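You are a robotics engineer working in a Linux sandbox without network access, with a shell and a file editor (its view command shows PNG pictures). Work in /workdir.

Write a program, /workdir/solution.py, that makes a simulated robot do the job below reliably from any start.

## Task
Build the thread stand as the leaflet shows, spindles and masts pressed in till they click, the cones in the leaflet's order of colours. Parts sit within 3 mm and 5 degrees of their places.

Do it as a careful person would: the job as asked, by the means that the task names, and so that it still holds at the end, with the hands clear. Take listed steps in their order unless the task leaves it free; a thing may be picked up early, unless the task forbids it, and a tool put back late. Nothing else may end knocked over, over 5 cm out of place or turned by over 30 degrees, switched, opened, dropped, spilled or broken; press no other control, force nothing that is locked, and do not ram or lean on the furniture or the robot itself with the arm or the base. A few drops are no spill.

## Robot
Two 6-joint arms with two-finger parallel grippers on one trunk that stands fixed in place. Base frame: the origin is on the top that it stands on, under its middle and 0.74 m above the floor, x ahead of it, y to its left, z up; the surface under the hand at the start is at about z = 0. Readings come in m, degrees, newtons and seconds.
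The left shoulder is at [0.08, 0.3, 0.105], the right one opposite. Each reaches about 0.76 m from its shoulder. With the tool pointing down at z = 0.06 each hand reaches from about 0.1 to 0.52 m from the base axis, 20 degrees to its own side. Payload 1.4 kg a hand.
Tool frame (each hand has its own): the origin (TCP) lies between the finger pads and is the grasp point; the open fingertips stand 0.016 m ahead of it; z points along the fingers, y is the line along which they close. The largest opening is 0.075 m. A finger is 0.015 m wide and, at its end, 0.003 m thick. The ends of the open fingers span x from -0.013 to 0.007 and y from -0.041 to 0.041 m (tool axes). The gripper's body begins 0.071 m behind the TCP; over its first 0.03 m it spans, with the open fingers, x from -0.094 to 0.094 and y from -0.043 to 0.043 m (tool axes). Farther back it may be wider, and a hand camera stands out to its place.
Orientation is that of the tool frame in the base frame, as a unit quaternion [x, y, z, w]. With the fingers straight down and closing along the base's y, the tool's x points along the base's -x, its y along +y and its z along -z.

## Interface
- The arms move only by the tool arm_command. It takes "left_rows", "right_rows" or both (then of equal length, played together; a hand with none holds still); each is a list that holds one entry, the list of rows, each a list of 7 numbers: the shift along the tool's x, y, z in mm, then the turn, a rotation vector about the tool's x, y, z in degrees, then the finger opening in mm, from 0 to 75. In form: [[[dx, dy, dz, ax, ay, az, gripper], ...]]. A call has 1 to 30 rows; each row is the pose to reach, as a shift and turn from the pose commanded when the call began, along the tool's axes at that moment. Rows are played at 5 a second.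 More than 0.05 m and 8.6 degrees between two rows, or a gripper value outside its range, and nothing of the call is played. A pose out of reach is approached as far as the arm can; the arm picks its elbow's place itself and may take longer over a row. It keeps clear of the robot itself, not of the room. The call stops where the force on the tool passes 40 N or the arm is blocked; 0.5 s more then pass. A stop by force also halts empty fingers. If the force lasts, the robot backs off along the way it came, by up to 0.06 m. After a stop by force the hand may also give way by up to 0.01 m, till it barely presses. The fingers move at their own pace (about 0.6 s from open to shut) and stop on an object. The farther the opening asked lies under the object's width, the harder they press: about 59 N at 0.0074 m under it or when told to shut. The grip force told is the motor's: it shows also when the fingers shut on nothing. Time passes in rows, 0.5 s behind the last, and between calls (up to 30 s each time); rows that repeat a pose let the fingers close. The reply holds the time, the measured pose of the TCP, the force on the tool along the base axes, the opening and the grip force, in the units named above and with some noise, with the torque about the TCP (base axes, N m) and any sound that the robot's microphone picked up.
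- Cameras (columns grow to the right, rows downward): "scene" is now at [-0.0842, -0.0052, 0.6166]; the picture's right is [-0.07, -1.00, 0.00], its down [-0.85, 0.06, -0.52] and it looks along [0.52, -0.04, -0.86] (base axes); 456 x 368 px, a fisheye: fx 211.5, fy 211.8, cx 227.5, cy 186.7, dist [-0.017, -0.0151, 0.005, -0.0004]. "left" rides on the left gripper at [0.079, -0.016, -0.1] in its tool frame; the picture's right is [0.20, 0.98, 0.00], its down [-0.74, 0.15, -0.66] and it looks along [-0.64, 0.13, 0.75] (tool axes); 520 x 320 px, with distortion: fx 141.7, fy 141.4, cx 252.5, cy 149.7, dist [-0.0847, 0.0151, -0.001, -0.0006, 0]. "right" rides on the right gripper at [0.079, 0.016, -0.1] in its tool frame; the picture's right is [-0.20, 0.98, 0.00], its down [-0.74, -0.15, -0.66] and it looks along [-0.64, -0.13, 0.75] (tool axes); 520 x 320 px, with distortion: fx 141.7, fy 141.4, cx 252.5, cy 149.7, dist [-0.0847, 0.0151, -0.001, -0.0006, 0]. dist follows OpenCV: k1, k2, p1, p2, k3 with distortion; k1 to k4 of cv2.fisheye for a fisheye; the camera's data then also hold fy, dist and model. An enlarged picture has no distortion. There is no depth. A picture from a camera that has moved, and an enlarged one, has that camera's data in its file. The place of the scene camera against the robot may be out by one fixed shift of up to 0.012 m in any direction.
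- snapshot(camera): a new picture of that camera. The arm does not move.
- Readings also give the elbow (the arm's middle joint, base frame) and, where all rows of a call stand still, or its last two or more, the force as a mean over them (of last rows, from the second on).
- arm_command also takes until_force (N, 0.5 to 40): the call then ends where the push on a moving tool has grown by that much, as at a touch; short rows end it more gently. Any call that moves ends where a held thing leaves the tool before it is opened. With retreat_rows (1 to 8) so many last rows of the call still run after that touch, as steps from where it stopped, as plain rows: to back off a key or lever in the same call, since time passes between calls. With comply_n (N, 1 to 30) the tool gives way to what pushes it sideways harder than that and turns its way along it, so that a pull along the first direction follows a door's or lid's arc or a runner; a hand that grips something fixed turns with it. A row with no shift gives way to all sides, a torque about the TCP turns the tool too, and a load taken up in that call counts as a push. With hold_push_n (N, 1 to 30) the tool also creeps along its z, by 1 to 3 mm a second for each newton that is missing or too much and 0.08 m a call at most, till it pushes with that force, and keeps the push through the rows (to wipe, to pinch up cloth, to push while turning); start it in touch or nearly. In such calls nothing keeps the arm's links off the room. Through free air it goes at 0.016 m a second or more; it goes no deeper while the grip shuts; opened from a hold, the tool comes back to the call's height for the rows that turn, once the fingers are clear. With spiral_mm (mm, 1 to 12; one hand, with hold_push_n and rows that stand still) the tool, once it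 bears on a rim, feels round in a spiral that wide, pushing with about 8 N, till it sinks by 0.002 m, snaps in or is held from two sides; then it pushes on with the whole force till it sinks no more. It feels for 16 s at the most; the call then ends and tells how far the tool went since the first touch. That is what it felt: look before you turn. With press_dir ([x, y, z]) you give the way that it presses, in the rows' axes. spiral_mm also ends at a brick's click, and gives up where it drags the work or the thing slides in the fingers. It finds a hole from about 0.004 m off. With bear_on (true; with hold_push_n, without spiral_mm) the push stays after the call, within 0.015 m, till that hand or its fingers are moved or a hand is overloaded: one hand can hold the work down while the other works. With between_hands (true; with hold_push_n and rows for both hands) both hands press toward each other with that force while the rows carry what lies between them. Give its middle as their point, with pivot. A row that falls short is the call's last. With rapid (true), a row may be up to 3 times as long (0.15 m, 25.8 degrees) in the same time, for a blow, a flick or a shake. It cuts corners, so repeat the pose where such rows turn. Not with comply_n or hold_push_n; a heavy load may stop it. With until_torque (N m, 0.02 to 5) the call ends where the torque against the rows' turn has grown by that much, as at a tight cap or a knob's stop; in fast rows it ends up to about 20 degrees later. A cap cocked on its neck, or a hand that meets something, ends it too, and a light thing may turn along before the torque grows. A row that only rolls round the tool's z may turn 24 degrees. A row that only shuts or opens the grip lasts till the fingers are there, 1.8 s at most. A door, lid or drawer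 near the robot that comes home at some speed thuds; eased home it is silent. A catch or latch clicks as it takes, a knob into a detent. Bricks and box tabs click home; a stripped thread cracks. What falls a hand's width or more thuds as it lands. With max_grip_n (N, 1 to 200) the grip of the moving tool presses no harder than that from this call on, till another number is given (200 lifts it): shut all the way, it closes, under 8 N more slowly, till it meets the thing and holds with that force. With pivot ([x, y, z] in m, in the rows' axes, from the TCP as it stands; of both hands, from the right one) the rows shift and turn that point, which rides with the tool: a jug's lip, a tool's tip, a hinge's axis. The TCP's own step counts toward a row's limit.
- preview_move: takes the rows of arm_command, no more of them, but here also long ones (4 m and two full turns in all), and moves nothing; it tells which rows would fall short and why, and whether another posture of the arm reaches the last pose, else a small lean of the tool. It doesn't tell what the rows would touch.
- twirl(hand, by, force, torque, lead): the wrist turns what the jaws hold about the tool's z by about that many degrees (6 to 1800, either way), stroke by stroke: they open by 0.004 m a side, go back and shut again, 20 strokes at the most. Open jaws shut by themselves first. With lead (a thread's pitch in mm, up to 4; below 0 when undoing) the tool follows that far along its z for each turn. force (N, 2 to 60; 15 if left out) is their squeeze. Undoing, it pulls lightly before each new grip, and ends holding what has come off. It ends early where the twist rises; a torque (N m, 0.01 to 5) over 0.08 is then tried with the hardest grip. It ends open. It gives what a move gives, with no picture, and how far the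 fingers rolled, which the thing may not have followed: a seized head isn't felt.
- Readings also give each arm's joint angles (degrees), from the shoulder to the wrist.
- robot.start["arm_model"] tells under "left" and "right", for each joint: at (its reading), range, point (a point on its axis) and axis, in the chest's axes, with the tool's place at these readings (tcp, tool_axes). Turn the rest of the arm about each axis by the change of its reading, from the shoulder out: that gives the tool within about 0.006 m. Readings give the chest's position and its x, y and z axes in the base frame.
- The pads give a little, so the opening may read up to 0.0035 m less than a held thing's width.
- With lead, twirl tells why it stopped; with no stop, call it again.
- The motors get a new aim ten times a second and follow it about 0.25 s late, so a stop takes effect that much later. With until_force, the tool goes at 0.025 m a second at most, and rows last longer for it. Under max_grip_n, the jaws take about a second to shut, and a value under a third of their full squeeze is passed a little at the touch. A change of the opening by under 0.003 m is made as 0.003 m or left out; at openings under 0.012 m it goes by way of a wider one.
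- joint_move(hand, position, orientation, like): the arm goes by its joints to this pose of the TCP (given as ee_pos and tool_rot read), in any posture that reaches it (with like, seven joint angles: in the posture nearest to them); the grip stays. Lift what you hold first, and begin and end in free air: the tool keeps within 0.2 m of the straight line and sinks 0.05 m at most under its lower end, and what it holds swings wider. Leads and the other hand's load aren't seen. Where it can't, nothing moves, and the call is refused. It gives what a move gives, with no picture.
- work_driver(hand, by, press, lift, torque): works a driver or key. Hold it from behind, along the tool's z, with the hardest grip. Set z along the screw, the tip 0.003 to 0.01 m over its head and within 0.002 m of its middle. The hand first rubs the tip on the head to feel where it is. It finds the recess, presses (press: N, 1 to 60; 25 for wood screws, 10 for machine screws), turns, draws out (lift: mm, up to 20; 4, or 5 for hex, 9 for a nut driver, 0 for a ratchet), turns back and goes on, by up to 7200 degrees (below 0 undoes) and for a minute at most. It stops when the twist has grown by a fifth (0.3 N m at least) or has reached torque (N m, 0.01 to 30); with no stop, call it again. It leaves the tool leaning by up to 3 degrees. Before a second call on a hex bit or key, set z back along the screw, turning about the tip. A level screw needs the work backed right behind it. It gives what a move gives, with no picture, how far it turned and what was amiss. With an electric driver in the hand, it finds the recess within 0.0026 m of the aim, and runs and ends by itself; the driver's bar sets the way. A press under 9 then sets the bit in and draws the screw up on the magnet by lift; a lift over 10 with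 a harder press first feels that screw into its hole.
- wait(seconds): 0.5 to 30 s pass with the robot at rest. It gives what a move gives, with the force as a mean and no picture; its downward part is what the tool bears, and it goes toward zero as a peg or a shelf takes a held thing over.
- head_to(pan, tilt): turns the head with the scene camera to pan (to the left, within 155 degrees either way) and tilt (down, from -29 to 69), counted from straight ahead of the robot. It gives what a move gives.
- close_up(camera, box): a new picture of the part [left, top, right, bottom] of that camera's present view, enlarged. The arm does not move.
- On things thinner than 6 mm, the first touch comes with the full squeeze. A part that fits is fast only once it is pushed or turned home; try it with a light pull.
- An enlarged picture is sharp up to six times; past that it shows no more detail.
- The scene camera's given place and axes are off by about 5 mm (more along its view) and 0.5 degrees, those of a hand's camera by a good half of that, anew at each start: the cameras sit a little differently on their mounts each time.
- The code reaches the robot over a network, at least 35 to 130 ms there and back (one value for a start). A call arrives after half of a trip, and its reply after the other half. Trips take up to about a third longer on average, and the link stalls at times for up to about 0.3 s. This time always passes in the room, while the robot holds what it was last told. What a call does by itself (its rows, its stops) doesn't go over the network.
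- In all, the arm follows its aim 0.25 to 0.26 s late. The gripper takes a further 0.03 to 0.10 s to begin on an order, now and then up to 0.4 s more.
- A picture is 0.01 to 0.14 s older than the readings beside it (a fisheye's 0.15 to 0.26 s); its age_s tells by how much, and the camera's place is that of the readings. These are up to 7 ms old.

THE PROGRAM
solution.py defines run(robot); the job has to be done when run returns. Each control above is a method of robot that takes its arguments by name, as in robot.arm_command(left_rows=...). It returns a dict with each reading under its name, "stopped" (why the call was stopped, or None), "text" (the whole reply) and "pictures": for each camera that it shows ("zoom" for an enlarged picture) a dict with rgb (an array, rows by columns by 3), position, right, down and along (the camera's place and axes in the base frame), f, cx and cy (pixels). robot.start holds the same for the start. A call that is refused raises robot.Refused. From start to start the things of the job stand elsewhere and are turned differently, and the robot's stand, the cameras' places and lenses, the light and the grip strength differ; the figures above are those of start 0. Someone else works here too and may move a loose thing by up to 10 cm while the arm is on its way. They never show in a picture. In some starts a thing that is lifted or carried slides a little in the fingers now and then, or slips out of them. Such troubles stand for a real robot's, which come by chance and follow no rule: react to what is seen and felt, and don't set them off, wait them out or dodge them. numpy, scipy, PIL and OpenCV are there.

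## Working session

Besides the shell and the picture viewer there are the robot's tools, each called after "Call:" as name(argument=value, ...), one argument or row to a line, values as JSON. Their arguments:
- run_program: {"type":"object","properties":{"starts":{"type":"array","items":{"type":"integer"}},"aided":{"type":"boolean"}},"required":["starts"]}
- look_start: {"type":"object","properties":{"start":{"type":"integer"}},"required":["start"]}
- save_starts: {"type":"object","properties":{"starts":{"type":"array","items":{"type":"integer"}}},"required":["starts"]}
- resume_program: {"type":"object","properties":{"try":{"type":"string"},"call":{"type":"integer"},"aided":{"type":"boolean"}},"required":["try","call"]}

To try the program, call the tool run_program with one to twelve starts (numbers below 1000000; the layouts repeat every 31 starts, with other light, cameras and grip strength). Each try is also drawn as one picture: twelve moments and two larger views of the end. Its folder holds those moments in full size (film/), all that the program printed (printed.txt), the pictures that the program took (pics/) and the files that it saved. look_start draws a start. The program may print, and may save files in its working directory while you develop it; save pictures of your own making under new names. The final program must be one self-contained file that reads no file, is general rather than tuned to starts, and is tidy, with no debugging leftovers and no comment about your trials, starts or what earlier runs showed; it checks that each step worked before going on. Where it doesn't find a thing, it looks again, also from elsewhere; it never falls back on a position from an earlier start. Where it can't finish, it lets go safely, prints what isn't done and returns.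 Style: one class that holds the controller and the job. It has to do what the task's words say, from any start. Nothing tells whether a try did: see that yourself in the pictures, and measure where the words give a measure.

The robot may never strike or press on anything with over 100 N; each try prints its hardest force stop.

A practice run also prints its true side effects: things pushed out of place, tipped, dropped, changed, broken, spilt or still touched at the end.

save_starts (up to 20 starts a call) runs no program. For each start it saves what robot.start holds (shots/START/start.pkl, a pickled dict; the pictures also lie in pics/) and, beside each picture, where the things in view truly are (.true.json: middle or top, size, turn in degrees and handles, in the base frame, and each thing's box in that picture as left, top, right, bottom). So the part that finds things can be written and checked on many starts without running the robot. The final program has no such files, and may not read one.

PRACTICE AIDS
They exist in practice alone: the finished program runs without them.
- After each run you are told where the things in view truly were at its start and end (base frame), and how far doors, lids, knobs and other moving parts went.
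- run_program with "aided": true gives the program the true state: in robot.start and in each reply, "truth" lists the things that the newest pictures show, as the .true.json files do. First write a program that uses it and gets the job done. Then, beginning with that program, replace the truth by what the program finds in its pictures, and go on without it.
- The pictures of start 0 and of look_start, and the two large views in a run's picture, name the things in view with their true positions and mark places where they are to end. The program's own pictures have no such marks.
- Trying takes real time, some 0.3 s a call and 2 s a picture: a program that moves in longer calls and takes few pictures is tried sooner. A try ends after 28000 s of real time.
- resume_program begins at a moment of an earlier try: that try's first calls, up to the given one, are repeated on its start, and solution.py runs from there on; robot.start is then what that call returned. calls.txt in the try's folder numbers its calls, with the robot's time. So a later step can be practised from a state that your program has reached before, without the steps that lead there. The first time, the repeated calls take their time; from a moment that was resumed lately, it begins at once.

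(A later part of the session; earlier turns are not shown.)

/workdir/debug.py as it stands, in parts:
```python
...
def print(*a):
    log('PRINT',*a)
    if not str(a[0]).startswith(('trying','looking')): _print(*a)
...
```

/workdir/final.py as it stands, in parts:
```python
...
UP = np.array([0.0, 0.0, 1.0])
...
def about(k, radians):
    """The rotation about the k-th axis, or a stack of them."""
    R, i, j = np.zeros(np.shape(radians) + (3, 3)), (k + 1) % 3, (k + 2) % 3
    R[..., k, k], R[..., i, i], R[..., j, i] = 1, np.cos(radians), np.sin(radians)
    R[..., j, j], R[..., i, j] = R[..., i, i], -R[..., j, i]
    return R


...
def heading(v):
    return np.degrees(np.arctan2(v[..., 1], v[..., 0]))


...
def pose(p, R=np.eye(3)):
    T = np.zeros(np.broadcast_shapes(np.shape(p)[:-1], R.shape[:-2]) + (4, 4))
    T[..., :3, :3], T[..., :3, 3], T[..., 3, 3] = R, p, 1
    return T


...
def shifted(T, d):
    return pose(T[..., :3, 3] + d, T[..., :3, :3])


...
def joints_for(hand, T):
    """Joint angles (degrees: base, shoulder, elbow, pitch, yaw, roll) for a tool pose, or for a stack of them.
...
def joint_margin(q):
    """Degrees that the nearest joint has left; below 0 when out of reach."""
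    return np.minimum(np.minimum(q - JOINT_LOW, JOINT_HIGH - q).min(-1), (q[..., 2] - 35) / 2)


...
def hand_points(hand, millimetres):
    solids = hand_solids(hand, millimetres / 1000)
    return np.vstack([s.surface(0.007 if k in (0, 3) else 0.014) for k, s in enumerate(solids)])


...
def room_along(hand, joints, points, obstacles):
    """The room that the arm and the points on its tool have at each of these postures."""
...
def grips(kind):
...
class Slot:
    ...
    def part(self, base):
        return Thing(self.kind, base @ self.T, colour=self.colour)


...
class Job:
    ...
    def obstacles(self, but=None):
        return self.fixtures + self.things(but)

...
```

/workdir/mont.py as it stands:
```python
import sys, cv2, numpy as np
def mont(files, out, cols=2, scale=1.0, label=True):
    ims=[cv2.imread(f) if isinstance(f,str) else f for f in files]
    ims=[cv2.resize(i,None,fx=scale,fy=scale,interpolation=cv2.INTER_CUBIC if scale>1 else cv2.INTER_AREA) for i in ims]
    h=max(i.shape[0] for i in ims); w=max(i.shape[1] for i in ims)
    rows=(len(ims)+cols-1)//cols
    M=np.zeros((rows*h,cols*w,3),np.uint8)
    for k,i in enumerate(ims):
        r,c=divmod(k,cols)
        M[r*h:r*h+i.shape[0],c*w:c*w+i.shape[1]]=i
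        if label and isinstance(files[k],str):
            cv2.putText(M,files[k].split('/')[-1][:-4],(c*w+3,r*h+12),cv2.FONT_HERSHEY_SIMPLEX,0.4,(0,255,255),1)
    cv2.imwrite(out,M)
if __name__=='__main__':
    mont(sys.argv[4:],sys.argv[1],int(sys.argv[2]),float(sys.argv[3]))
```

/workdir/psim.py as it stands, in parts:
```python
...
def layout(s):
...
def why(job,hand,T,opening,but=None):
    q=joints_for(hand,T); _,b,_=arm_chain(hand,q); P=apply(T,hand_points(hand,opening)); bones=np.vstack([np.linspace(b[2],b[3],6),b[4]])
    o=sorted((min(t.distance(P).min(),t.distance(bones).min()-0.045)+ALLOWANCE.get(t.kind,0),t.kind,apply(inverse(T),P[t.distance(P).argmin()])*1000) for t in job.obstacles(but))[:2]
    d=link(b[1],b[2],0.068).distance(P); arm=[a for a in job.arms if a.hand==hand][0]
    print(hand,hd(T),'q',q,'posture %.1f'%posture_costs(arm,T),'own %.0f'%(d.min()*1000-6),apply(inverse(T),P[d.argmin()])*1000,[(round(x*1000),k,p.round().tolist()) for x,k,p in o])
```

Call:
run_program(
  starts=[5,20,21,22,23,24,25,26,27,28,29,30],
)

```text
start 5: the simulator could not run this start; take another

start 20: the program ran to its end; ended at 937 s after 745 calls; force stops 0; side effects: none; picture: runs/035_start20/film.png
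truly, at the start (base frame, m): stand base middle [0.346, -0.104, 0.018], turned -89.0 degrees; cone holder middle [0.455, 0.074, 0.031], turned -76.0 degrees; machine cone middle [0.373, 0.113, 0.054], turned -13.0 degrees; cone holder middle [0.201, 0.104, 0.031], turned 130.0 degrees; machine cone middle [0.295, 0.12, 0.054], turned -81.0 degrees; cone holder middle [0.451, -0.068, 0.031], turned -127.0 degrees; machine cone middle [0.428, 0.238, 0.054], turned -105.0 degrees; cone holder middle [0.469, -0.176, 0.031], turned 1.0 degrees; machine cone middle [0.183, 0.229, 0.054], turned 167.0 degrees; cone holder middle [0.506, -0.439, 0.031], turned 25.0 degrees; machine cone middle [0.347, 0.238, 0.054], turned -139.0 degrees; guide bar middle [0.225, -0.134, 0.024], turned -84.0 degrees; spindle middle [0.235, -0.355, 0.071], turned 1.0 degrees; spindle middle [0.277, -0.355, 0.071], turned 1.0 degrees; spindle middle [0.319, -0.354, 0.071], turned 1.0 degrees; spindle middle [0.361, -0.354, 0.071], turned 1.0 degrees
truly, at the end (base frame, m): stand base middle [0.346, -0.104, 0.018], turned -89.0 degrees; cone holder middle [0.355, -0.046, 0.055], turned -146.0 degrees; machine cone middle [0.354, 0.014, 0.082], turned -51.0 degrees; cone holder middle [0.354, 0.013, 0.055], turned 91.0 degrees; machine cone middle [0.355, -0.046, 0.082], turned -70.0 degrees; cone holder middle [0.355, -0.104, 0.055], turned -121.0 degrees; machine cone middle [0.354, -0.104, 0.082], turned -164.0 degrees; cone holder middle [0.357, -0.162, 0.055], turned 32.0 degrees; machine cone middle [0.358, -0.162, 0.082], turned 108.0 degrees; cone holder middle [0.357, -0.22, 0.055], turned 45.0 degrees; machine cone middle [0.357, -0.22, 0.082], turned -148.0 degrees; guide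 bar middle [0.356, -0.105, 0.17], turned -89.0 degrees; mast middle [0.354, 0.051, 0.098], turned 51.0 degrees; mast middle [0.358, -0.259, 0.098], turned 61.0 degrees; pink banded cone middle [0.065, 0.605, 0.048], turned 0.0 degrees; orange banded cone middle [0.065, 0.527, 0.048], turned 70.0 degrees
the stand is built

start 21: the program ran to its end; ended at 1150 s after 929 calls; force stops 0; side effects: none; picture: runs/035_start21/film.png
truly, at the start (base frame, m): stand base middle [0.358, -0.039, 0.018], turned -90.0 degrees; cone holder middle [0.36, 0.3, 0.031], turned -87.0 degrees; machine cone middle [0.465, 0.159, 0.054], turned 1.0 degrees; cone holder middle [0.457, 0.056, 0.031], turned 143.0 degrees; machine cone middle [0.28, 0.302, 0.054], turned -102.0 degrees; cone holder middle [0.48, -0.04, 0.031], turned 0.0 degrees; machine cone middle [0.199, 0.209, 0.054], turned 5.0 degrees; cone holder middle [0.48, -0.199, 0.031], turned 135.0 degrees; machine cone middle [0.314, 0.193, 0.054], turned -62.0 degrees; cone holder middle [0.314, -0.374, 0.031], turned 126.0 degrees; machine cone middle [0.473, 0.275, 0.054], turned 152.0 degrees; guide bar middle [0.206, -0.008, 0.012], turned -88.0 degrees; spindle middle [0.285, -0.289, 0.071], turned 0.0 degrees; spindle middle [0.327, -0.289, 0.071], turned 0.0 degrees; spindle middle [0.369, -0.29, 0.071], turned 0.0 degrees; spindle middle [0.411, -0.293, 0.071], turned 0.0 degrees
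truly, at the end (base frame, m): stand base middle [0.358, -0.039, 0.018], turned -90.0 degrees; cone holder middle [0.368, 0.019, 0.055], turned -168.0 degrees; machine cone middle [0.368, 0.078, 0.082], turned -30.0 degrees; cone holder middle [0.368, 0.077, 0.055], turned 113.0 degrees; machine cone middle [0.367, 0.019, 0.082], turned 172.0 degrees; cone holder middle [0.368, -0.155, 0.055], turned 28.0 degrees; machine cone middle [0.368, -0.039, 0.082], turned 4.0 degrees; cone holder middle [0.368, -0.039, 0.055], turned -157.0 degrees; machine cone middle [0.368, -0.097, 0.082], turned -62.0 degrees; cone holder middle [0.368, -0.097, 0.055], turned -134.0 degrees; machine cone middle [0.368, -0.155, 0.082], turned 81.0 degrees; guide bar middle [0.367, -0.039, 0.17], turned -90.0 degrees; mast middle [0.368, 0.116, 0.098], turned 40.0 degrees; mast middle [0.367, -0.194, 0.098], turned 52.0 degrees; pink banded cone middle [0.065, 0.655, 0.048], turned 0.0 degrees; orange banded cone middle [0.065, 0.577, 0.048], turned 70.0 degrees
trying again: the right arm stopped: stopped in row 6 (right hand): the held thing left the tool; the commanded pose is now the measured one
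the stand is built

start 22: the program ran to its end; ended at 1084 s after 805 calls; force stops 0; side effects: none; picture: runs/035_start22/film.png
truly, at the start (base frame, m): stand base middle [0.339, -0.093, 0.018], turned -91.0 degrees; cone holder middle [0.271, 0.159, 0.031], turned -51.0 degrees; machine cone middle [0.447, 0.123, 0.054], turned 114.0 degrees; cone holder middle [0.446, 0.228, 0.031], turned 18.0 degrees; machine cone middle [0.282, 0.331, 0.019], turned -14.0 degrees; cone holder middle [0.464, -0.05, 0.031], turned 53.0 degrees; machine cone middle [0.195, 0.168, 0.054], turned -5.0 degrees; cone holder middle [0.45, -0.44, 0.031], turned -96.0 degrees; machine cone middle [0.355, 0.135, 0.054], turned -97.0 degrees; cone holder middle [0.459, -0.241, 0.031], turned -1.0 degrees; machine cone middle [0.36, 0.219, 0.054], turned -161.0 degrees; guide bar middle [0.226, -0.091, 0.024], turned -91.0 degrees; spindle middle [0.221, -0.341, 0.071], turned -1.0 degrees; spindle middle [0.263, -0.342, 0.071], turned -1.0 degrees; spindle middle [0.305, -0.343, 0.071], turned -1.0 degrees; spindle middle [0.347, -0.343, 0.071], turned -1.0 degrees
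truly, at the end (base frame, m): stand base middle [0.339, -0.093, 0.018], turned -91.0 degrees; cone holder middle [0.348, -0.151, 0.055], turned -107.0 degrees; machine cone middle [0.351, 0.024, 0.082], turned 64.0 degrees; cone holder middle [0.349, -0.093, 0.055], turned -45.0 degrees; machine cone middle [0.348, -0.035, 0.082], turned -103.0 degrees; cone holder middle [0.35, 0.023, 0.055], turned 71.0 degrees; machine cone middle [0.348, -0.094, 0.082], turned -17.0 degrees; cone holder middle [0.348, -0.21, 0.055], turned 2.0 degrees; machine cone middle [0.347, -0.151, 0.082], turned -98.0 degrees; cone holder middle [0.349, -0.035, 0.055], turned 67.0 degrees; machine cone middle [0.348, -0.21, 0.082], turned -172.0 degrees; guide bar middle [0.349, -0.093, 0.17], turned -91.0 degrees; mast middle [0.352, 0.062, 0.098], turned 50.0 degrees; mast middle [0.347, -0.248, 0.098], turned 49.0 degrees; pink banded cone middle [0.065, 0.605, 0.048], turned 0.0 degrees; orange banded cone middle [0.065, 0.527, 0.048], turned 70.0 degrees
trying again: the fingers did not close on the holder
the stand is built

start 23: the program ran to its end; ended at 1104 s after 851 calls; force stops 0; side effects: none; picture: runs/035_start23/film.png
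truly, at the start (base frame, m): stand base middle [0.358, -0.1, 0.018], turned -90.0 degrees; cone holder middle [0.446, 0.193, 0.031], turned 147.0 degrees; machine cone middle [0.454, 0.114, 0.054], turned 23.0 degrees; cone holder middle [0.518, 0.162, 0.031], turned -91.0 degrees; machine cone middle [0.112, 0.091, 0.019], turned -86.0 degrees; cone holder middle [0.48, -0.1, 0.031], turned 0.0 degrees; machine cone middle [0.306, 0.229, 0.054], turned 142.0 degrees; cone holder middle [0.48, -0.173, 0.031], turned 0.0 degrees; machine cone middle [0.335, 0.135, 0.054], turned 150.0 degrees; cone holder middle [0.179, -0.195, 0.029], turned 13.0 degrees; machine cone middle [0.206, 0.227, 0.054], turned 91.0 degrees; guide bar middle [0.245, -0.1, 0.024], turned -90.0 degrees; spindle middle [0.244, -0.35, 0.071], turned 0.0 degrees; spindle middle [0.286, -0.35, 0.071], turned 0.0 degrees; spindle middle [0.328, -0.35, 0.071], turned 0.0 degrees; spindle middle [0.37, -0.35, 0.071], turned 0.0 degrees
truly, at the end (base frame, m): stand base middle [0.359, -0.1, 0.018], turned -90.0 degrees; cone holder middle [0.367, 0.016, 0.055], turned 81.0 degrees; machine cone middle [0.366, 0.016, 0.082], turned -17.0 degrees; cone holder middle [0.368, -0.216, 0.055], turned -139.0 degrees; machine cone middle [0.367, -0.041, 0.082], turned 67.0 degrees; cone holder middle [0.367, -0.042, 0.055], turned 25.0 degrees; machine cone middle [0.368, -0.1, 0.082], turned 132.0 degrees; cone holder middle [0.368, -0.1, 0.055], turned 30.0 degrees; machine cone middle [0.368, -0.158, 0.082], turned 150.0 degrees; cone holder middle [0.368, -0.158, 0.055], turned 28.0 degrees; machine cone middle [0.368, -0.215, 0.082], turned 51.0 degrees; guide bar middle [0.367, -0.1, 0.17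], turned -90.0 degrees; mast middle [0.368, 0.055, 0.098], turned 40.0 degrees; mast middle [0.368, -0.255, 0.098], turned 41.0 degrees; pink banded cone middle [0.065, 0.605, 0.048], turned 0.0 degrees; orange banded cone middle [0.065, 0.527, 0.048], turned 70.0 degrees
the stand is built

start 24: the program ran to its end; ended at 1013 s after 770 calls; force stops 0; side effects: none; picture: runs/035_start24/film.png
truly, at the start (base frame, m): stand base middle [0.358, -0.1, 0.018], turned -90.0 degrees; cone holder middle [0.426, 0.191, 0.031], turned -26.0 degrees; machine cone middle [0.386, 0.119, 0.054], turned 98.0 degrees; cone holder middle [0.512, 0.148, 0.031], turned -95.0 degrees; machine cone middle [0.318, 0.113, 0.054], turned -87.0 degrees; cone holder middle [0.48, -0.1, 0.031], turned 0.0 degrees; machine cone middle [0.475, 0.075, 0.054], turned 41.0 degrees; cone holder middle [0.465, -0.173, 0.031], turned 110.0 degrees; machine cone middle [0.217, 0.233, 0.054], turned 95.0 degrees; cone holder middle [0.303, -0.438, 0.031], turned 62.0 degrees; machine cone middle [0.111, 0.155, 0.019], turned 84.0 degrees; guide bar middle [0.195, -0.081, 0.017], turned -70.0 degrees; spindle middle [0.244, -0.35, 0.071], turned 0.0 degrees; spindle middle [0.286, -0.35, 0.071], turned 0.0 degrees; spindle middle [0.328, -0.35, 0.071], turned 0.0 degrees; spindle middle [0.37, -0.35, 0.071], turned 0.0 degrees
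truly, at the end (base frame, m): stand base middle [0.358, -0.1, 0.018], turned -90.0 degrees; cone holder middle [0.368, 0.017, 0.055], turned -77.0 degrees; machine cone middle [0.368, 0.017, 0.082], turned 58.0 degrees; cone holder middle [0.368, -0.041, 0.055], turned -140.0 degrees; machine cone middle [0.367, -0.042, 0.082], turned -76.0 degrees; cone holder middle [0.367, -0.1, 0.055], turned 30.0 degrees; machine cone middle [0.366, -0.1, 0.082], turned 94.0 degrees; cone holder middle [0.368, -0.157, 0.055], turned 131.0 degrees; machine cone middle [0.368, -0.158, 0.082], turned 75.0 degrees; cone holder middle [0.367, -0.216, 0.055], turned 126.0 degrees; machine cone middle [0.367, -0.216, 0.082], turned 23.0 degrees; guide bar middle [0.368, -0.1, 0.17], turned -90.0 degrees; mast middle [0.369, 0.055, 0.098], turned 49.0 degrees; mast middle [0.368, -0.255, 0.098], turned 40.0 degrees; pink banded cone middle [0.065, 0.605, 0.048], turned 0.0 degrees; orange banded cone middle [0.065, 0.527, 0.048], turned 70.0 degrees
the stand is built

start 25: the program ran to its end; ended at 1059 s after 886 calls; force stops 0; side effects: none; picture: runs/035_start25/film.png
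truly, at the start (base frame, m): stand base middle [0.358, -0.1, 0.018], turned -90.0 degrees; cone holder middle [0.38, 0.266, 0.028], turned -108.0 degrees; machine cone middle [0.466, 0.216, 0.054], turned 121.0 degrees; cone holder middle [0.461, 0.041, 0.031], turned -69.0 degrees; machine cone middle [0.245, 0.218, 0.054], turned -25.0 degrees; cone holder middle [0.459, -0.091, 0.031], turned -31.0 degrees; machine cone middle [0.303, 0.125, 0.054], turned 12.0 degrees; cone holder middle [0.176, -0.2, 0.029], turned 146.0 degrees; machine cone middle [0.374, 0.164, 0.054], turned 29.0 degrees; cone holder middle [0.175, -0.089, 0.029], turned -177.0 degrees; machine cone middle [0.462, 0.124, 0.054], turned -168.0 degrees; guide bar middle [0.245, -0.1, 0.024], turned -90.0 degrees; spindle middle [0.244, -0.35, 0.071], turned 0.0 degrees; spindle middle [0.286, -0.35, 0.071], turned 0.0 degrees; spindle middle [0.328, -0.35, 0.071], turned 0.0 degrees; spindle middle [0.37, -0.35, 0.071], turned 0.0 degrees
truly, at the end (base frame, m): stand base middle [0.358, -0.1, 0.018], turned -90.0 degrees; cone holder middle [0.368, -0.216, 0.055], turned 175.0 degrees; machine cone middle [0.367, 0.016, 0.082], turned 71.0 degrees; cone holder middle [0.367, -0.042, 0.055], turned -146.0 degrees; machine cone middle [0.367, -0.041, 0.082], turned -105.0 degrees; cone holder middle [0.368, -0.1, 0.055], turned -11.0 degrees; machine cone middle [0.369, -0.1, 0.082], turned 22.0 degrees; cone holder middle [0.367, 0.016, 0.055], turned -163.0 degrees; machine cone middle [0.369, -0.159, 0.082], turned 18.0 degrees; cone holder middle [0.368, -0.158, 0.055], turned -157.0 degrees; machine cone middle [0.369, -0.217, 0.082], turned -148.0 degrees; guide bar middle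 [0.367, -0.101, 0.17], turned -90.0 degrees; mast middle [0.368, 0.055, 0.098], turned 58.0 degrees; mast middle [0.368, -0.255, 0.098], turned 60.0 degrees; pink banded cone middle [0.065, 0.605, 0.048], turned 0.0 degrees; orange banded cone middle [0.065, 0.527, 0.048], turned 70.0 degrees
the stand is built

start 26: the program ran to its end; ended at 1320 s after 1047 calls; force stops 0; side effects: none; picture: runs/035_start26/film.png
truly, at the start (base frame, m): stand base middle [0.339, 0.222, 0.018], turned -90.0 degrees; cone holder middle [0.471, 0.405, 0.031], turned -110.0 degrees; machine cone middle [0.394, 0.458, 0.054], turned 0.0 degrees; cone holder middle [0.46, 0.296, 0.031], turned 0.0 degrees; machine cone middle [0.219, 0.56, 0.054], turned 102.0 degrees; cone holder middle [0.442, 0.062, 0.031], turned 17.0 degrees; machine cone middle [0.2, 0.461, 0.054], turned 13.0 degrees; cone holder middle [0.447, -0.126, 0.031], turned 120.0 degrees; machine cone middle [0.314, 0.457, 0.054], turned 150.0 degrees; cone holder middle [0.237, -0.101, 0.031], turned 161.0 degrees; machine cone middle [0.288, 0.559, 0.054], turned -116.0 degrees; guide bar middle [0.176, 0.245, 0.012], turned 95.0 degrees; spindle middle [0.309, -0.028, 0.071], turned 0.0 degrees; spindle middle [0.351, -0.028, 0.071], turned 0.0 degrees; spindle middle [0.393, -0.027, 0.071], turned 0.0 degrees; mast middle [0.435, -0.027, 0.104], turned 0.0 degrees
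truly, at the end (base frame, m): stand base middle [0.339, 0.222, 0.018], turned -90.0 degrees; cone holder middle [0.348, 0.28, 0.055], turned -110.0 degrees; machine cone middle [0.347, 0.338, 0.082], turned -40.0 degrees; cone holder middle [0.348, 0.222, 0.055], turned -120.0 degrees; machine cone middle [0.347, 0.281, 0.082], turned -21.0 degrees; cone holder middle [0.348, 0.164, 0.055], turned -54.0 degrees; machine cone middle [0.347, 0.222, 0.082], turned -108.0 degrees; cone holder middle [0.349, 0.106, 0.055], turned -147.0 degrees; machine cone middle [0.347, 0.164, 0.082], turned 70.0 degrees; cone holder middle [0.348, 0.339, 0.055], turned -79.0 degrees; machine cone middle [0.348, 0.106, 0.082], turned 130.0 degrees; guide bar middle [0.176, 0.245, 0.012], turned 95.0 degrees; spindle middle [0.348, 0.222, 0.065], turned 21.0 degrees; spindle middle [0.348, 0.164, 0.065], turned 21.0 degrees; spindle middle [0.349, 0.106, 0.065], turned 41.0 degrees; mast middle [0.348, 0.377, 0.098], turned -9.0 degrees
trying again: a cone is not where it was
trying again: a cone is not where it was
trying again: a cone is not where it was
looking again: there is no way to take a bar
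looking again: there is no way to take a bar
looking again: there is no way to take a bar
not done: the guide bar

start 27: the program ran to its end; ended at 1298 s after 953 calls; force stops 0; side effects: none; picture: runs/035_start27/film.png
truly, at the start (base frame, m): stand base middle [0.358, -0.1, 0.018], turned -90.0 degrees; cone holder middle [0.435, 0.107, 0.031], turned -177.0 degrees; machine cone middle [0.111, -0.099, 0.019], turned 86.0 degrees; cone holder middle [0.484, -0.253, 0.031], turned 82.0 degrees; machine cone middle [0.206, 0.212, 0.054], turned 86.0 degrees; cone holder middle [0.48, -0.1, 0.031], turned 0.0 degrees; machine cone middle [0.447, 0.177, 0.054], turned -82.0 degrees; cone holder middle [0.174, -0.041, 0.029], turned 175.0 degrees; machine cone middle [0.364, 0.135, 0.054], turned -6.0 degrees; cone holder middle [0.256, -0.44, 0.031], turned 130.0 degrees; machine cone middle [0.287, 0.323, 0.019], turned 172.0 degrees; guide bar middle [0.245, -0.1, 0.024], turned -90.0 degrees; spindle middle [0.244, -0.35, 0.071], turned 0.0 degrees; spindle middle [0.286, -0.35, 0.071], turned 0.0 degrees; spindle middle [0.328, -0.35, 0.071], turned 0.0 degrees; mast middle [0.45, -0.344, 0.104], turned 1.0 degrees
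truly, at the end (base frame, m): stand base middle [0.358, -0.1, 0.018], turned -90.0 degrees; cone holder middle [0.367, 0.016, 0.055], turned 167.0 degrees; machine cone middle [0.366, 0.016, 0.082], turned -115.0 degrees; cone holder middle [0.368, -0.101, 0.055], turned 150.0 degrees; machine cone middle [0.369, -0.042, 0.082], turned 86.0 degrees; cone holder middle [0.368, -0.158, 0.055], turned 20.0 degrees; machine cone middle [0.368, -0.102, 0.082], turned -136.0 degrees; cone holder middle [0.368, -0.216, 0.055], turned 175.0 degrees; machine cone middle [0.368, -0.158, 0.082], turned -10.0 degrees; cone holder middle [0.368, -0.041, 0.055], turned -150.0 degrees; machine cone middle [0.367, -0.216, 0.082], turned 121.0 degrees; guide bar middle [0.366, -0.1, 0.17], turned -90.0 degrees; mast middle [0.367, -0.255, 0.099], turned 52.0 degrees; mast middle [0.368, 0.055, 0.098], turned 60.0 degrees; pink banded cone middle [0.065, 0.605, 0.048], turned 0.0 degrees; orange banded cone middle [0.065, 0.527, 0.048], turned 70.0 degrees
trying again: the right arm stopped: stopped in row 5 (right hand): the held thing left the tool; the commanded pose is now the measured one
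the stand is built

start 28: the program ran to its end; ended at 933 s after 659 calls; force stops 0; side effects: none; picture: runs/035_start28/film.png
truly, at the start (base frame, m): stand base middle [0.358, -0.1, 0.018], turned -90.0 degrees; cone holder middle [0.479, 0.065, 0.031], turned -180.0 degrees; machine cone middle [0.156, 0.293, 0.019], turned 41.0 degrees; cone holder middle [0.48, -0.027, 0.031], turned 0.0 degrees; machine cone middle [0.282, 0.12, 0.054], turned -179.0 degrees; cone holder middle [0.512, 0.175, 0.031], turned -140.0 degrees; machine cone middle [0.385, 0.22, 0.054], turned -137.0 degrees; cone holder middle [0.54, -0.438, 0.031], turned 130.0 degrees; machine cone middle [0.419, 0.14, 0.054], turned -135.0 degrees; cone holder middle [0.477, -0.136, 0.031], turned 157.0 degrees; machine cone middle [0.116, 0.08, 0.019], turned 94.0 degrees; guide bar middle [0.171, -0.142, 0.006], turned 91.0 degrees; spindle middle [0.244, -0.35, 0.071], turned 0.0 degrees; spindle middle [0.286, -0.35, 0.071], turned 0.0 degrees; spindle middle [0.328, -0.35, 0.071], turned 0.0 degrees; spindle middle [0.37, -0.35, 0.071], turned 0.0 degrees
truly, at the end (base frame, m): stand base middle [0.359, -0.1, 0.018], turned -90.0 degrees; cone holder middle [0.367, 0.016, 0.055], turned 130.0 degrees; machine cone middle [0.156, 0.293, 0.019], turned 41.0 degrees; cone holder middle [0.368, -0.043, 0.055], turned 6.0 degrees; machine cone middle [0.368, -0.043, 0.082], turned -179.0 degrees; cone holder middle [0.368, -0.158, 0.055], turned -169.0 degrees; machine cone middle [0.369, -0.1, 0.082], turned 163.0 degrees; cone holder middle [0.368, -0.215, 0.055], turned 172.0 degrees; machine cone middle [0.368, -0.158, 0.082], turned -125.0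 degrees; cone holder middle [0.368, -0.1, 0.055], turned 177.0 degrees; machine cone middle [0.367, -0.215, 0.082], turned -50.0 degrees; guide bar middle [0.171, -0.142, 0.006], turned 91.0 degrees; spindle middle [0.368, 0.016, 0.065], turned 150.0 degrees; mast middle [0.454, -0.35, 0.104], turned 0.0 degrees; mast middle [0.496, -0.35, 0.104], turned 0.0 degrees; pink banded cone middle [0.065, 0.605, 0.048], turned 0.0 degrees
looking again: there is no way to take a cone
looking again: there is no way to take a cone
looking again: there is no way to take a cone
not done: cone 1, mast 1, mast 2, the guide bar

start 29: the program ran to its end; ended at 1261 s after 874 calls; force stops 0; side effects: none; picture: runs/035_start29/film.png
truly, at the start (base frame, m): stand base middle [0.358, -0.1, 0.018], turned -90.0 degrees; cone holder middle [0.483, -0.191, 0.031], turned -162.0 degrees; machine cone middle [0.51, 0.173, 0.054], turned 153.0 degrees; cone holder middle [0.48, -0.027, 0.031], turned 0.0 degrees; machine cone middle [0.418, 0.121, 0.054], turned -108.0 degrees; cone holder middle [0.486, 0.045, 0.031], turned 97.0 degrees; machine cone middle [0.193, 0.195, 0.054], turned 71.0 degrees; cone holder middle [0.344, 0.126, 0.031], turned -109.0 degrees; machine cone middle [0.112, 0.11, 0.019], turned 95.0 degrees; cone holder middle [0.496, -0.264, 0.031], turned -92.0 degrees; machine cone middle [0.372, 0.329, 0.019], turned 176.0 degrees; guide bar middle [0.245, -0.1, 0.024], turned -90.0 degrees; spindle middle [0.244, -0.35, 0.071], turned 0.0 degrees; spindle middle [0.286, -0.35, 0.071], turned 0.0 degrees; spindle middle [0.328, -0.35, 0.071], turned 0.0 degrees; spindle middle [0.37, -0.35, 0.071], turned 0.0 degrees
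truly, at the end (base frame, m): stand base middle [0.358, -0.1, 0.018], turned -90.0 degrees; cone holder middle [0.368, -0.1, 0.055], turned -121.0 degrees; machine cone middle [0.37, 0.016, 0.082], turned 104.0 degrees; cone holder middle [0.368, -0.216, 0.055], turned 7.0 degrees; machine cone middle [0.369, -0.042, 0.082], turned -146.0 degrees; cone holder middle [0.369, -0.042, 0.055], turned 43.0 degrees; machine cone middle [0.367, -0.099, 0.082], turned 61.0 degrees; cone holder middle [0.369, 0.016, 0.055], turned -179.0 degrees; machine cone middle [0.369, -0.158, 0.082], turned 160.0 degrees; cone holder middle [0.369, -0.158, 0.055], turned -23.0 degrees; machine cone middle [0.367, -0.217, 0.082], turned 56.0 degrees; guide bar middle [0.367, -0.1, 0.17], turned -90.0 degrees; mast middle [0.368, 0.055, 0.098], turned 50.0 degrees; mast middle [0.368, -0.255, 0.098], turned 60.0 degrees; pink banded cone middle [0.065, 0.605, 0.048], turned 0.0 degrees; orange banded cone middle [0.065, 0.527, 0.048], turned 70.0 degrees
trying again: the fingers did not close on the holder
the stand is built

start 30: the program ran to its end; ended at 1366 s after 973 calls; force stops 0; side effects: none; picture: runs/035_start30/film.png
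truly, at the start (base frame, m): stand base middle [0.35, 0.104, 0.018], turned -91.0 degrees; cone holder middle [0.424, 0.367, 0.031], turned -3.0 degrees; machine cone middle [0.33, 0.439, 0.054], turned 167.0 degrees; cone holder middle [0.485, 0.311, 0.031], turned -95.0 degrees; machine cone middle [0.22, 0.399, 0.054], turned 11.0 degrees; cone holder middle [0.472, 0.102, 0.031], turned -1.0 degrees; machine cone middle [0.421, 0.442, 0.054], turned 86.0 degrees; cone holder middle [0.445, -0.238, 0.031], turned -127.0 degrees; machine cone middle [0.477, 0.219, 0.054], turned -175.0 degrees; cone holder middle [0.482, -0.059, 0.031], turned 121.0 degrees; machine cone middle [0.504, 0.378, 0.054], turned 30.0 degrees; guide bar middle [0.237, 0.106, 0.024], turned -91.0 degrees; spindle middle [0.274, -0.145, 0.071], turned -1.0 degrees; spindle middle [0.316, -0.145, 0.071], turned -1.0 degrees; spindle middle [0.358, -0.146, 0.071], turned -1.0 degrees; spindle middle [0.4, -0.147, 0.071], turned -1.0 degrees
truly, at the end (base frame, m): stand base middle [0.35, 0.104, 0.018], turned -91.0 degrees; cone holder middle [0.36, 0.161, 0.055], turned -85.0 degrees; machine cone middle [0.361, 0.22, 0.082], turned 86.0 degrees; cone holder middle [0.361, 0.22, 0.055], turned -117.0 degrees; machine cone middle [0.361, 0.162, 0.082], turned -120.0 degrees; cone holder middle [0.359, 0.104, 0.055], turned -32.0 degrees; machine cone middle [0.359, 0.105, 0.082], turned 6.0 degrees; cone holder middle [0.358, -0.012, 0.055], turned -58.0 degrees; machine cone middle [0.477, 0.219, 0.054], turned -177.0 degrees; cone holder middle [0.36, 0.046, 0.055], turned -170.0 degrees; machine cone middle [0.358, -0.011, 0.082], turned -51.0 degrees; guide bar middle [0.237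, 0.106, 0.024], turned -91.0 degrees; spindle middle [0.359, 0.046, 0.065], turned 84.0 degrees; mast middle [0.442, -0.148, 0.104], turned -1.0 degrees; mast middle [0.484, -0.148, 0.104], turned -1.0 degrees; orange banded cone middle [0.065, 0.727, 0.048], turned 70.0 degrees
trying again: a cone is not where it was
looking again: there is no way to take a cone
looking again: there is no way to take a cone
trying again: a cone is not where it was
trying again: a cone is not where it was
looking again: there is no way to take a cone
not done: cone 4, mast 1, mast 2, the guide bar
```

```bash
cd /workdir && python3 - <<'E'
from dev import *
mont([sorted(glob.glob(f'runs/035_start{s}/pics/0[01]*_scene.png'))[-1] for s in (26,28,30)],'/workdir/view/m.png',3,1.15)
E
```

```text
(no output)
```

View /workdir/view/m.png

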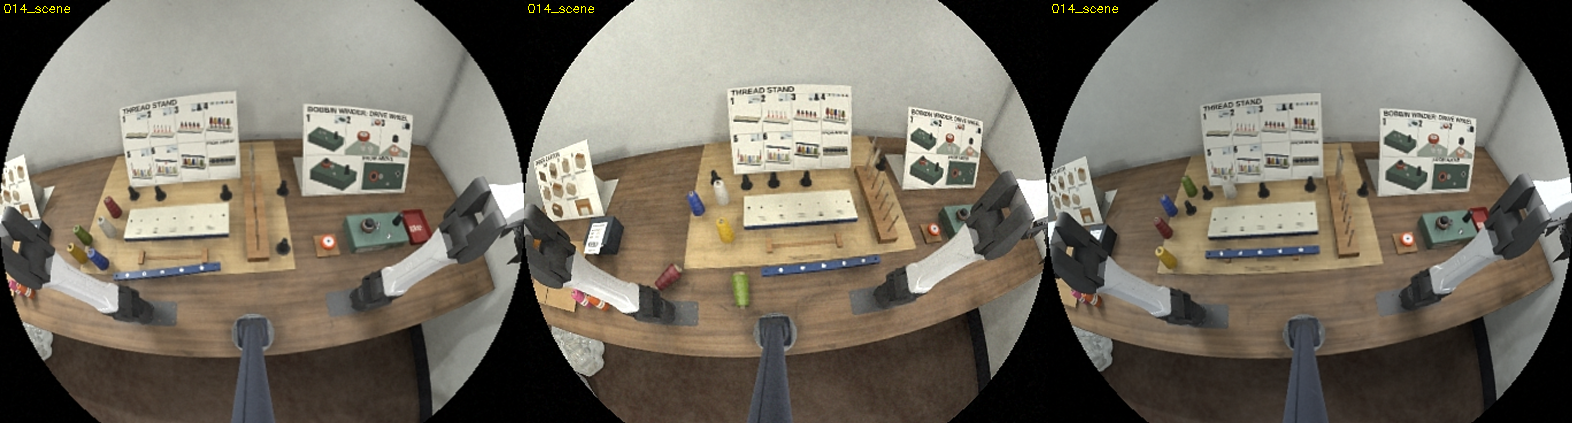

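Call:
save_starts(
  starts=[20,21,22,23,24,25,26,27,28,29,30],
)

```text
shots/20: start.pkl, pics/000_scene.true.json, pics/000_right.true.json, pics/000_left.true.json
shots/21: start.pkl, pics/000_scene.true.json, pics/000_right.true.json, pics/000_left.true.json
shots/22: start.pkl, pics/000_scene.true.json, pics/000_right.true.json, pics/000_left.true.json
shots/23: start.pkl, pics/000_scene.true.json, pics/000_right.true.json, pics/000_left.true.json
shots/24: start.pkl, pics/000_scene.true.json, pics/000_right.true.json, pics/000_left.true.json
shots/25: start.pkl, pics/000_scene.true.json, pics/000_right.true.json, pics/000_left.true.json
shots/26: start.pkl, pics/000_scene.true.json, pics/000_right.true.json, pics/000_left.true.json
shots/27: start.pkl, pics/000_scene.true.json, pics/000_right.true.json, pics/000_left.true.json
shots/28: start.pkl, pics/000_scene.true.json, pics/000_right.true.json, pics/000_left.true.json
shots/29: start.pkl, pics/000_scene.true.json, pics/000_right.true.json, pics/000_left.true.json
shots/30: start.pkl, pics/000_scene.true.json, pics/000_right.true.json, pics/000_left.true.json
```

```bash
cd /workdir && sed -i 's/^    job.fixtures += \[Thing(.leaflet., job.bench @ T, \[block\]) for T, block in NEIGHBOURS\]/&; job.leaflet=Thing("leaflet", job.bench @ LEAFLET_PLACE, [LEAFLET])/' psim.py && cat > t87.py <<'E'
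from psim import *
import collections
def survey(job,part,hand,top=8):
    arm=[a for a in job.arms if a.hand==hand][0]; obs=job.obstacles(part); out=[]
    for g in grips(part.kind):
        lying=part.kind!='bar' and part.lean>45
        spins=np.arange(0,360,180 if part.kind=='bar' else 10)
        if lying: spins=heading(-part.T[2,:3])-heading(g.T[:3,2])+np.array([0,-8,8,-20,20,-35,35])
        T=part.T@pose(np.zeros(3),about(2,np.radians(spins)))@g.T
        m=joint_margin(joints_for(hand,T)); m2=joint_margin(joints_for(hand,shifted(T,0.04*UP)))
        for k in np.flatnonzero((m>-3)&(T[:,2,2]<0.2)):
            r=room_along(hand,joints_for(hand,T[k:k+1]),hand_points(hand,round(1000*min(g.width+0.015,0.075))),obs)[0]
            out.append((min(r,0.01)+min(m[k]-4,0)*0.002,m[k],m2[k],r,g,T[k],k))
    print(hand,len(out),'reachable')
    for _,m,m2,r,g,T,k in sorted(out,key=lambda o:-o[0])[:top]:
        print('  m %.0f %.0f room %.0f k%d grip %s'%(m,m2,r*1000,k,(g.T[:3,3]*1000).round()),end=' '); why(job,hand,T,round(1000*min(g.width+0.015,0.075)),part)
if __name__=='__main__':
  for s,kind,sel in ((26,'bar',lambda t:True),(28,'cone',lambda t:t.centre[1]>0.25 and t.lean>45)):
    job=layout(s); job.loose=[t for t in job.loose if t.kind==kind and sel(t)]; part=job.loose[0]
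    for x in job.slots:
        if x.kind==kind: break
        x.done=True
    print(s,part.centre*1000,part.T[:3,2]*100,part.T[:3,1]*100)
    for hand in ('left','right'): survey(job,part,hand,5)
E
python3 t87.py | cut -c1-230
```

```text
26 [176. 245.  12.] [  0.   0. 100.] [   9. -100.    0.]
left 623 reachable
  m 34 24 room 3 k0 grip [ 0. 88. 16.] left p[184. 157. 22.] hd 95 tilt 5 q [-57.  -0. 130.  54.   2.  28.] posture 0.2 own 6 [103. -32. -88.] [(3, 'rest', [-30.0, 18.0, -2.0]), (7, 'ground', [-10.0, 18.0, 16.0])]
  m 37 26 room 2 k0 grip [ 0. 87. 16.] left p[184. 158. 22.] hd 0 tilt 0 q [-56.  -5. 134.  51.   0.  29.] posture 0.2 own 2 [103. -32. -88.] [(6, 'rest', [-25.0, 19.0, 3.0]), (8, 'ground', [-10.0, 18.0, 16.0])]
  m 38 28 room 1 k0 grip [ 0. 87. 11.] left p[184. 158. 17.] hd 0 tilt 0 q [-56.  -5. 135.  50.   0.  29.] posture 0.2 own 2 [103. -32. -88.] [(1, 'rest', [-29.0, 18.0, -2.0]), (7, 'ground', [-10.0, 18.0, 16.0])]
  m 30 21 room 1 k0 grip [ 0. 89. 16.] left p[184. 157. 22.] hd 95 tilt 10 q [-59.   4. 127.  58.   4.  26.] posture 0.1 own 10 [103. -32. -88.] [(1, 'rest', [-30.0, 19.0, -2.0]), (6, 'ground', [-10.0, 19.0, 16.0])]
  m 28 18 room 1 k0 grip [ 0. 61. 16.] left p[181. 185. 22.] hd 95 tilt 15 q [-57.   4. 130.  60.   7.  27.] posture 0.2 own 1 [103. -32. -88.] [(6, 'ground', [-10.0, 18.0, 16.0]), (9, 'robot', [103.0, -32.0, -88.0])]
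right 204 reachable
  m 10 5 room 6 k1 grip [ -0. -89.  16.] right p[184. 157. 22.] hd 95 tilt 10 q [ 75.  50.  56.  65.   3. -19.] posture 0.1 own 122 [ 103.   32. -122.] [(7, 'ground', [5.0, -21.0, 16.0]), (12, 'rest', [5.0, -23.0, 7.0])]
  m 16 12 room 5 k1 grip [ -0. -90.  16.] right p[184. 156. 22.] hd 95 tilt 15 q [ 75.  44.  67.  55.   5. -20.] posture 0.1 own 150 [ 103.   32. -122.] [(7, 'ground', [5.0, -21.0, 16.0]), (12, 'rest', [5.0, -23.0, 7.0])]
  m 3 -8 room 7 k1 grip [ -0. -88.  16.] right p[184. 157. 22.] hd 95 tilt 5 q [ 76.  58.  41.  76.   2. -19.] posture 2.3 own 80 [ 103.   32. -122.] [(7, 'robot', [-94.0, 48.0, -71.0]), (8, 'ground', [5.0, -21.0, 16.0])]
  m 20 17 room 4 k1 grip [ -0. -90.  15.] right p[184. 155. 21.] hd 95 tilt 20 q [ 74.  39.  76.  47.   7. -20.] posture 0.1 own 170 [ -12.   32. -190.] [(7, 'ground', [5.0, -22.0, 16.0]), (12, 'rest', [5.0, -23.0, 7.0])]
  m 25 21 room 3 k1 grip [ -0. -91.  15.] right p[184. 154. 21.] hd 95 tilt 25 q [ 73.  34.  84.  38.   9. -20.] posture 0.1 own 183 [ -12.   32. -190.] [(6, 'ground', [5.0, -21.0, 16.0]), (12, 'rest', [5.0, -23.0, 7.0])]
28 [156. 293.  19.] [-65.  75.  -9.] [-75. -66.   0.]
left 1315 reachable
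  m 13 4 room -2 k4 grip [ 7.  0. 19.] left p[176. 273. 28.] hd 155 tilt 39 q [-24.  19. 125.  75.   0.  33.] posture 0.2 own -2 [103. -32. -88.] [(5, 'ground', [-44.0, 38.0, -16.0]), (6, 'robot', [5.0, -32.0, 16.0])]
  m 17 7 room -3 k4 grip [ 7.  0. 20.] left p[175. 275. 28.] hd 166 tilt 31 q [-20.  11. 129.  71.  -3.  36.] posture 0.3 own -3 [103. -32. -88.] [(6, 'robot', [5.0, -32.0, 16.0]), (7, 'ground', [-10.0, 32.0, 16.0])]
  m 17 7 room -6 k4 grip [ 7.  0. 34.] left p[166. 285. 27.] hd 166 tilt 31 q [-19.   8. 132.  71.  -2.  37.] posture 0.3 own -5 [ 92. -32. -88.] [(-6, 'robot', [5.0, -30.0, 16.0]), (7, 'ground', [-10.0, 30.0, 16.0])]
  m 20 10 room -6 k4 grip [ 7.  0. 21.] left p[174. 276. 28.] hd -178 tilt 25 q [-16.   2. 133.  68.  -7.  39.] posture 0.3 own -6 [ 92. -32. -88.] [(3, 'robot', [92.0, -32.0, -88.0]), (8, 'ground', [-10.0, 32.0, 16.0])]
  m 14 5 room -6 k4 grip [ 7.  0. 33.] left p[167. 284. 26.] hd 155 tilt 39 q [-23.  17. 129.  74.   1.  34.] posture 0.2 own -4 [103. -32. -88.] [(-6, 'robot', [5.0, -31.0, 16.0]), (5, 'ground', [-70.0, 40.0, -35.0])]
right 160 reachable
  m -1 -1 room 7 k1 grip [ 7.  0. 19.] right p[174. 271. 28.] hd 120 tilt 36 q [ 68.  52.  67.  38.  28. 119.] posture 60.0 own 182 [ -50.  -32. -190.] [(7, 'robot', [5.0, -32.0, 16.0]), (12, 'ground', [-90.0, -57.0, -50.0])]
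  m 1 1 room -0 k3 grip [ 7.  0. 19.] right p[173. 271. 28.] hd 107 tilt 39 q [ 69.  45.  81.  21.  23. 117.] posture 60.0 own 197 [ -12.  -32. -190.] [(0, 'robot', [92.0, 2.0, -88.0]), (5, 'ground', [-80.0, -45.0, -43.0])]
  m -3 -9 room 7 k0 grip [ 7.  0. 20.] right p[173. 273. 28.] hd 131 tilt 25 q [ 69.  63.  38.  66.  22. 121.] posture 60.0 own 155 [ -76.  -32. -190.] [(7, 'robot', [5.0, -32.0, 16.0]), (18, 'ground', [-10.0, 32.0, 16.0])]
  m -3 -3 room 6 k0 grip [ 7.  0. 19.] right p[174. 272. 28.] hd 131 tilt 35 q [ 67.  57.  55.  51.  31. 121.] posture 60.0 own 169 [ -76.  -32. -190.] [(6, 'robot', [5.0, -32.0, 16.0]), (16, 'ground', [-34.0, 29.0, -6.0])]
  m -2 -2 room 2 k1 grip [ 1.  0. 24.] right p[171. 275. 22.] hd 120 tilt 36 q [ 68.  53.  66.  37.  28. 120.] posture 60.0 own 183 [ -50.  -32. -190.] [(3, 'robot', [5.0, -32.0, 16.0]), (6, 'ground', [-90.0, -57.0, -50.0])]
```

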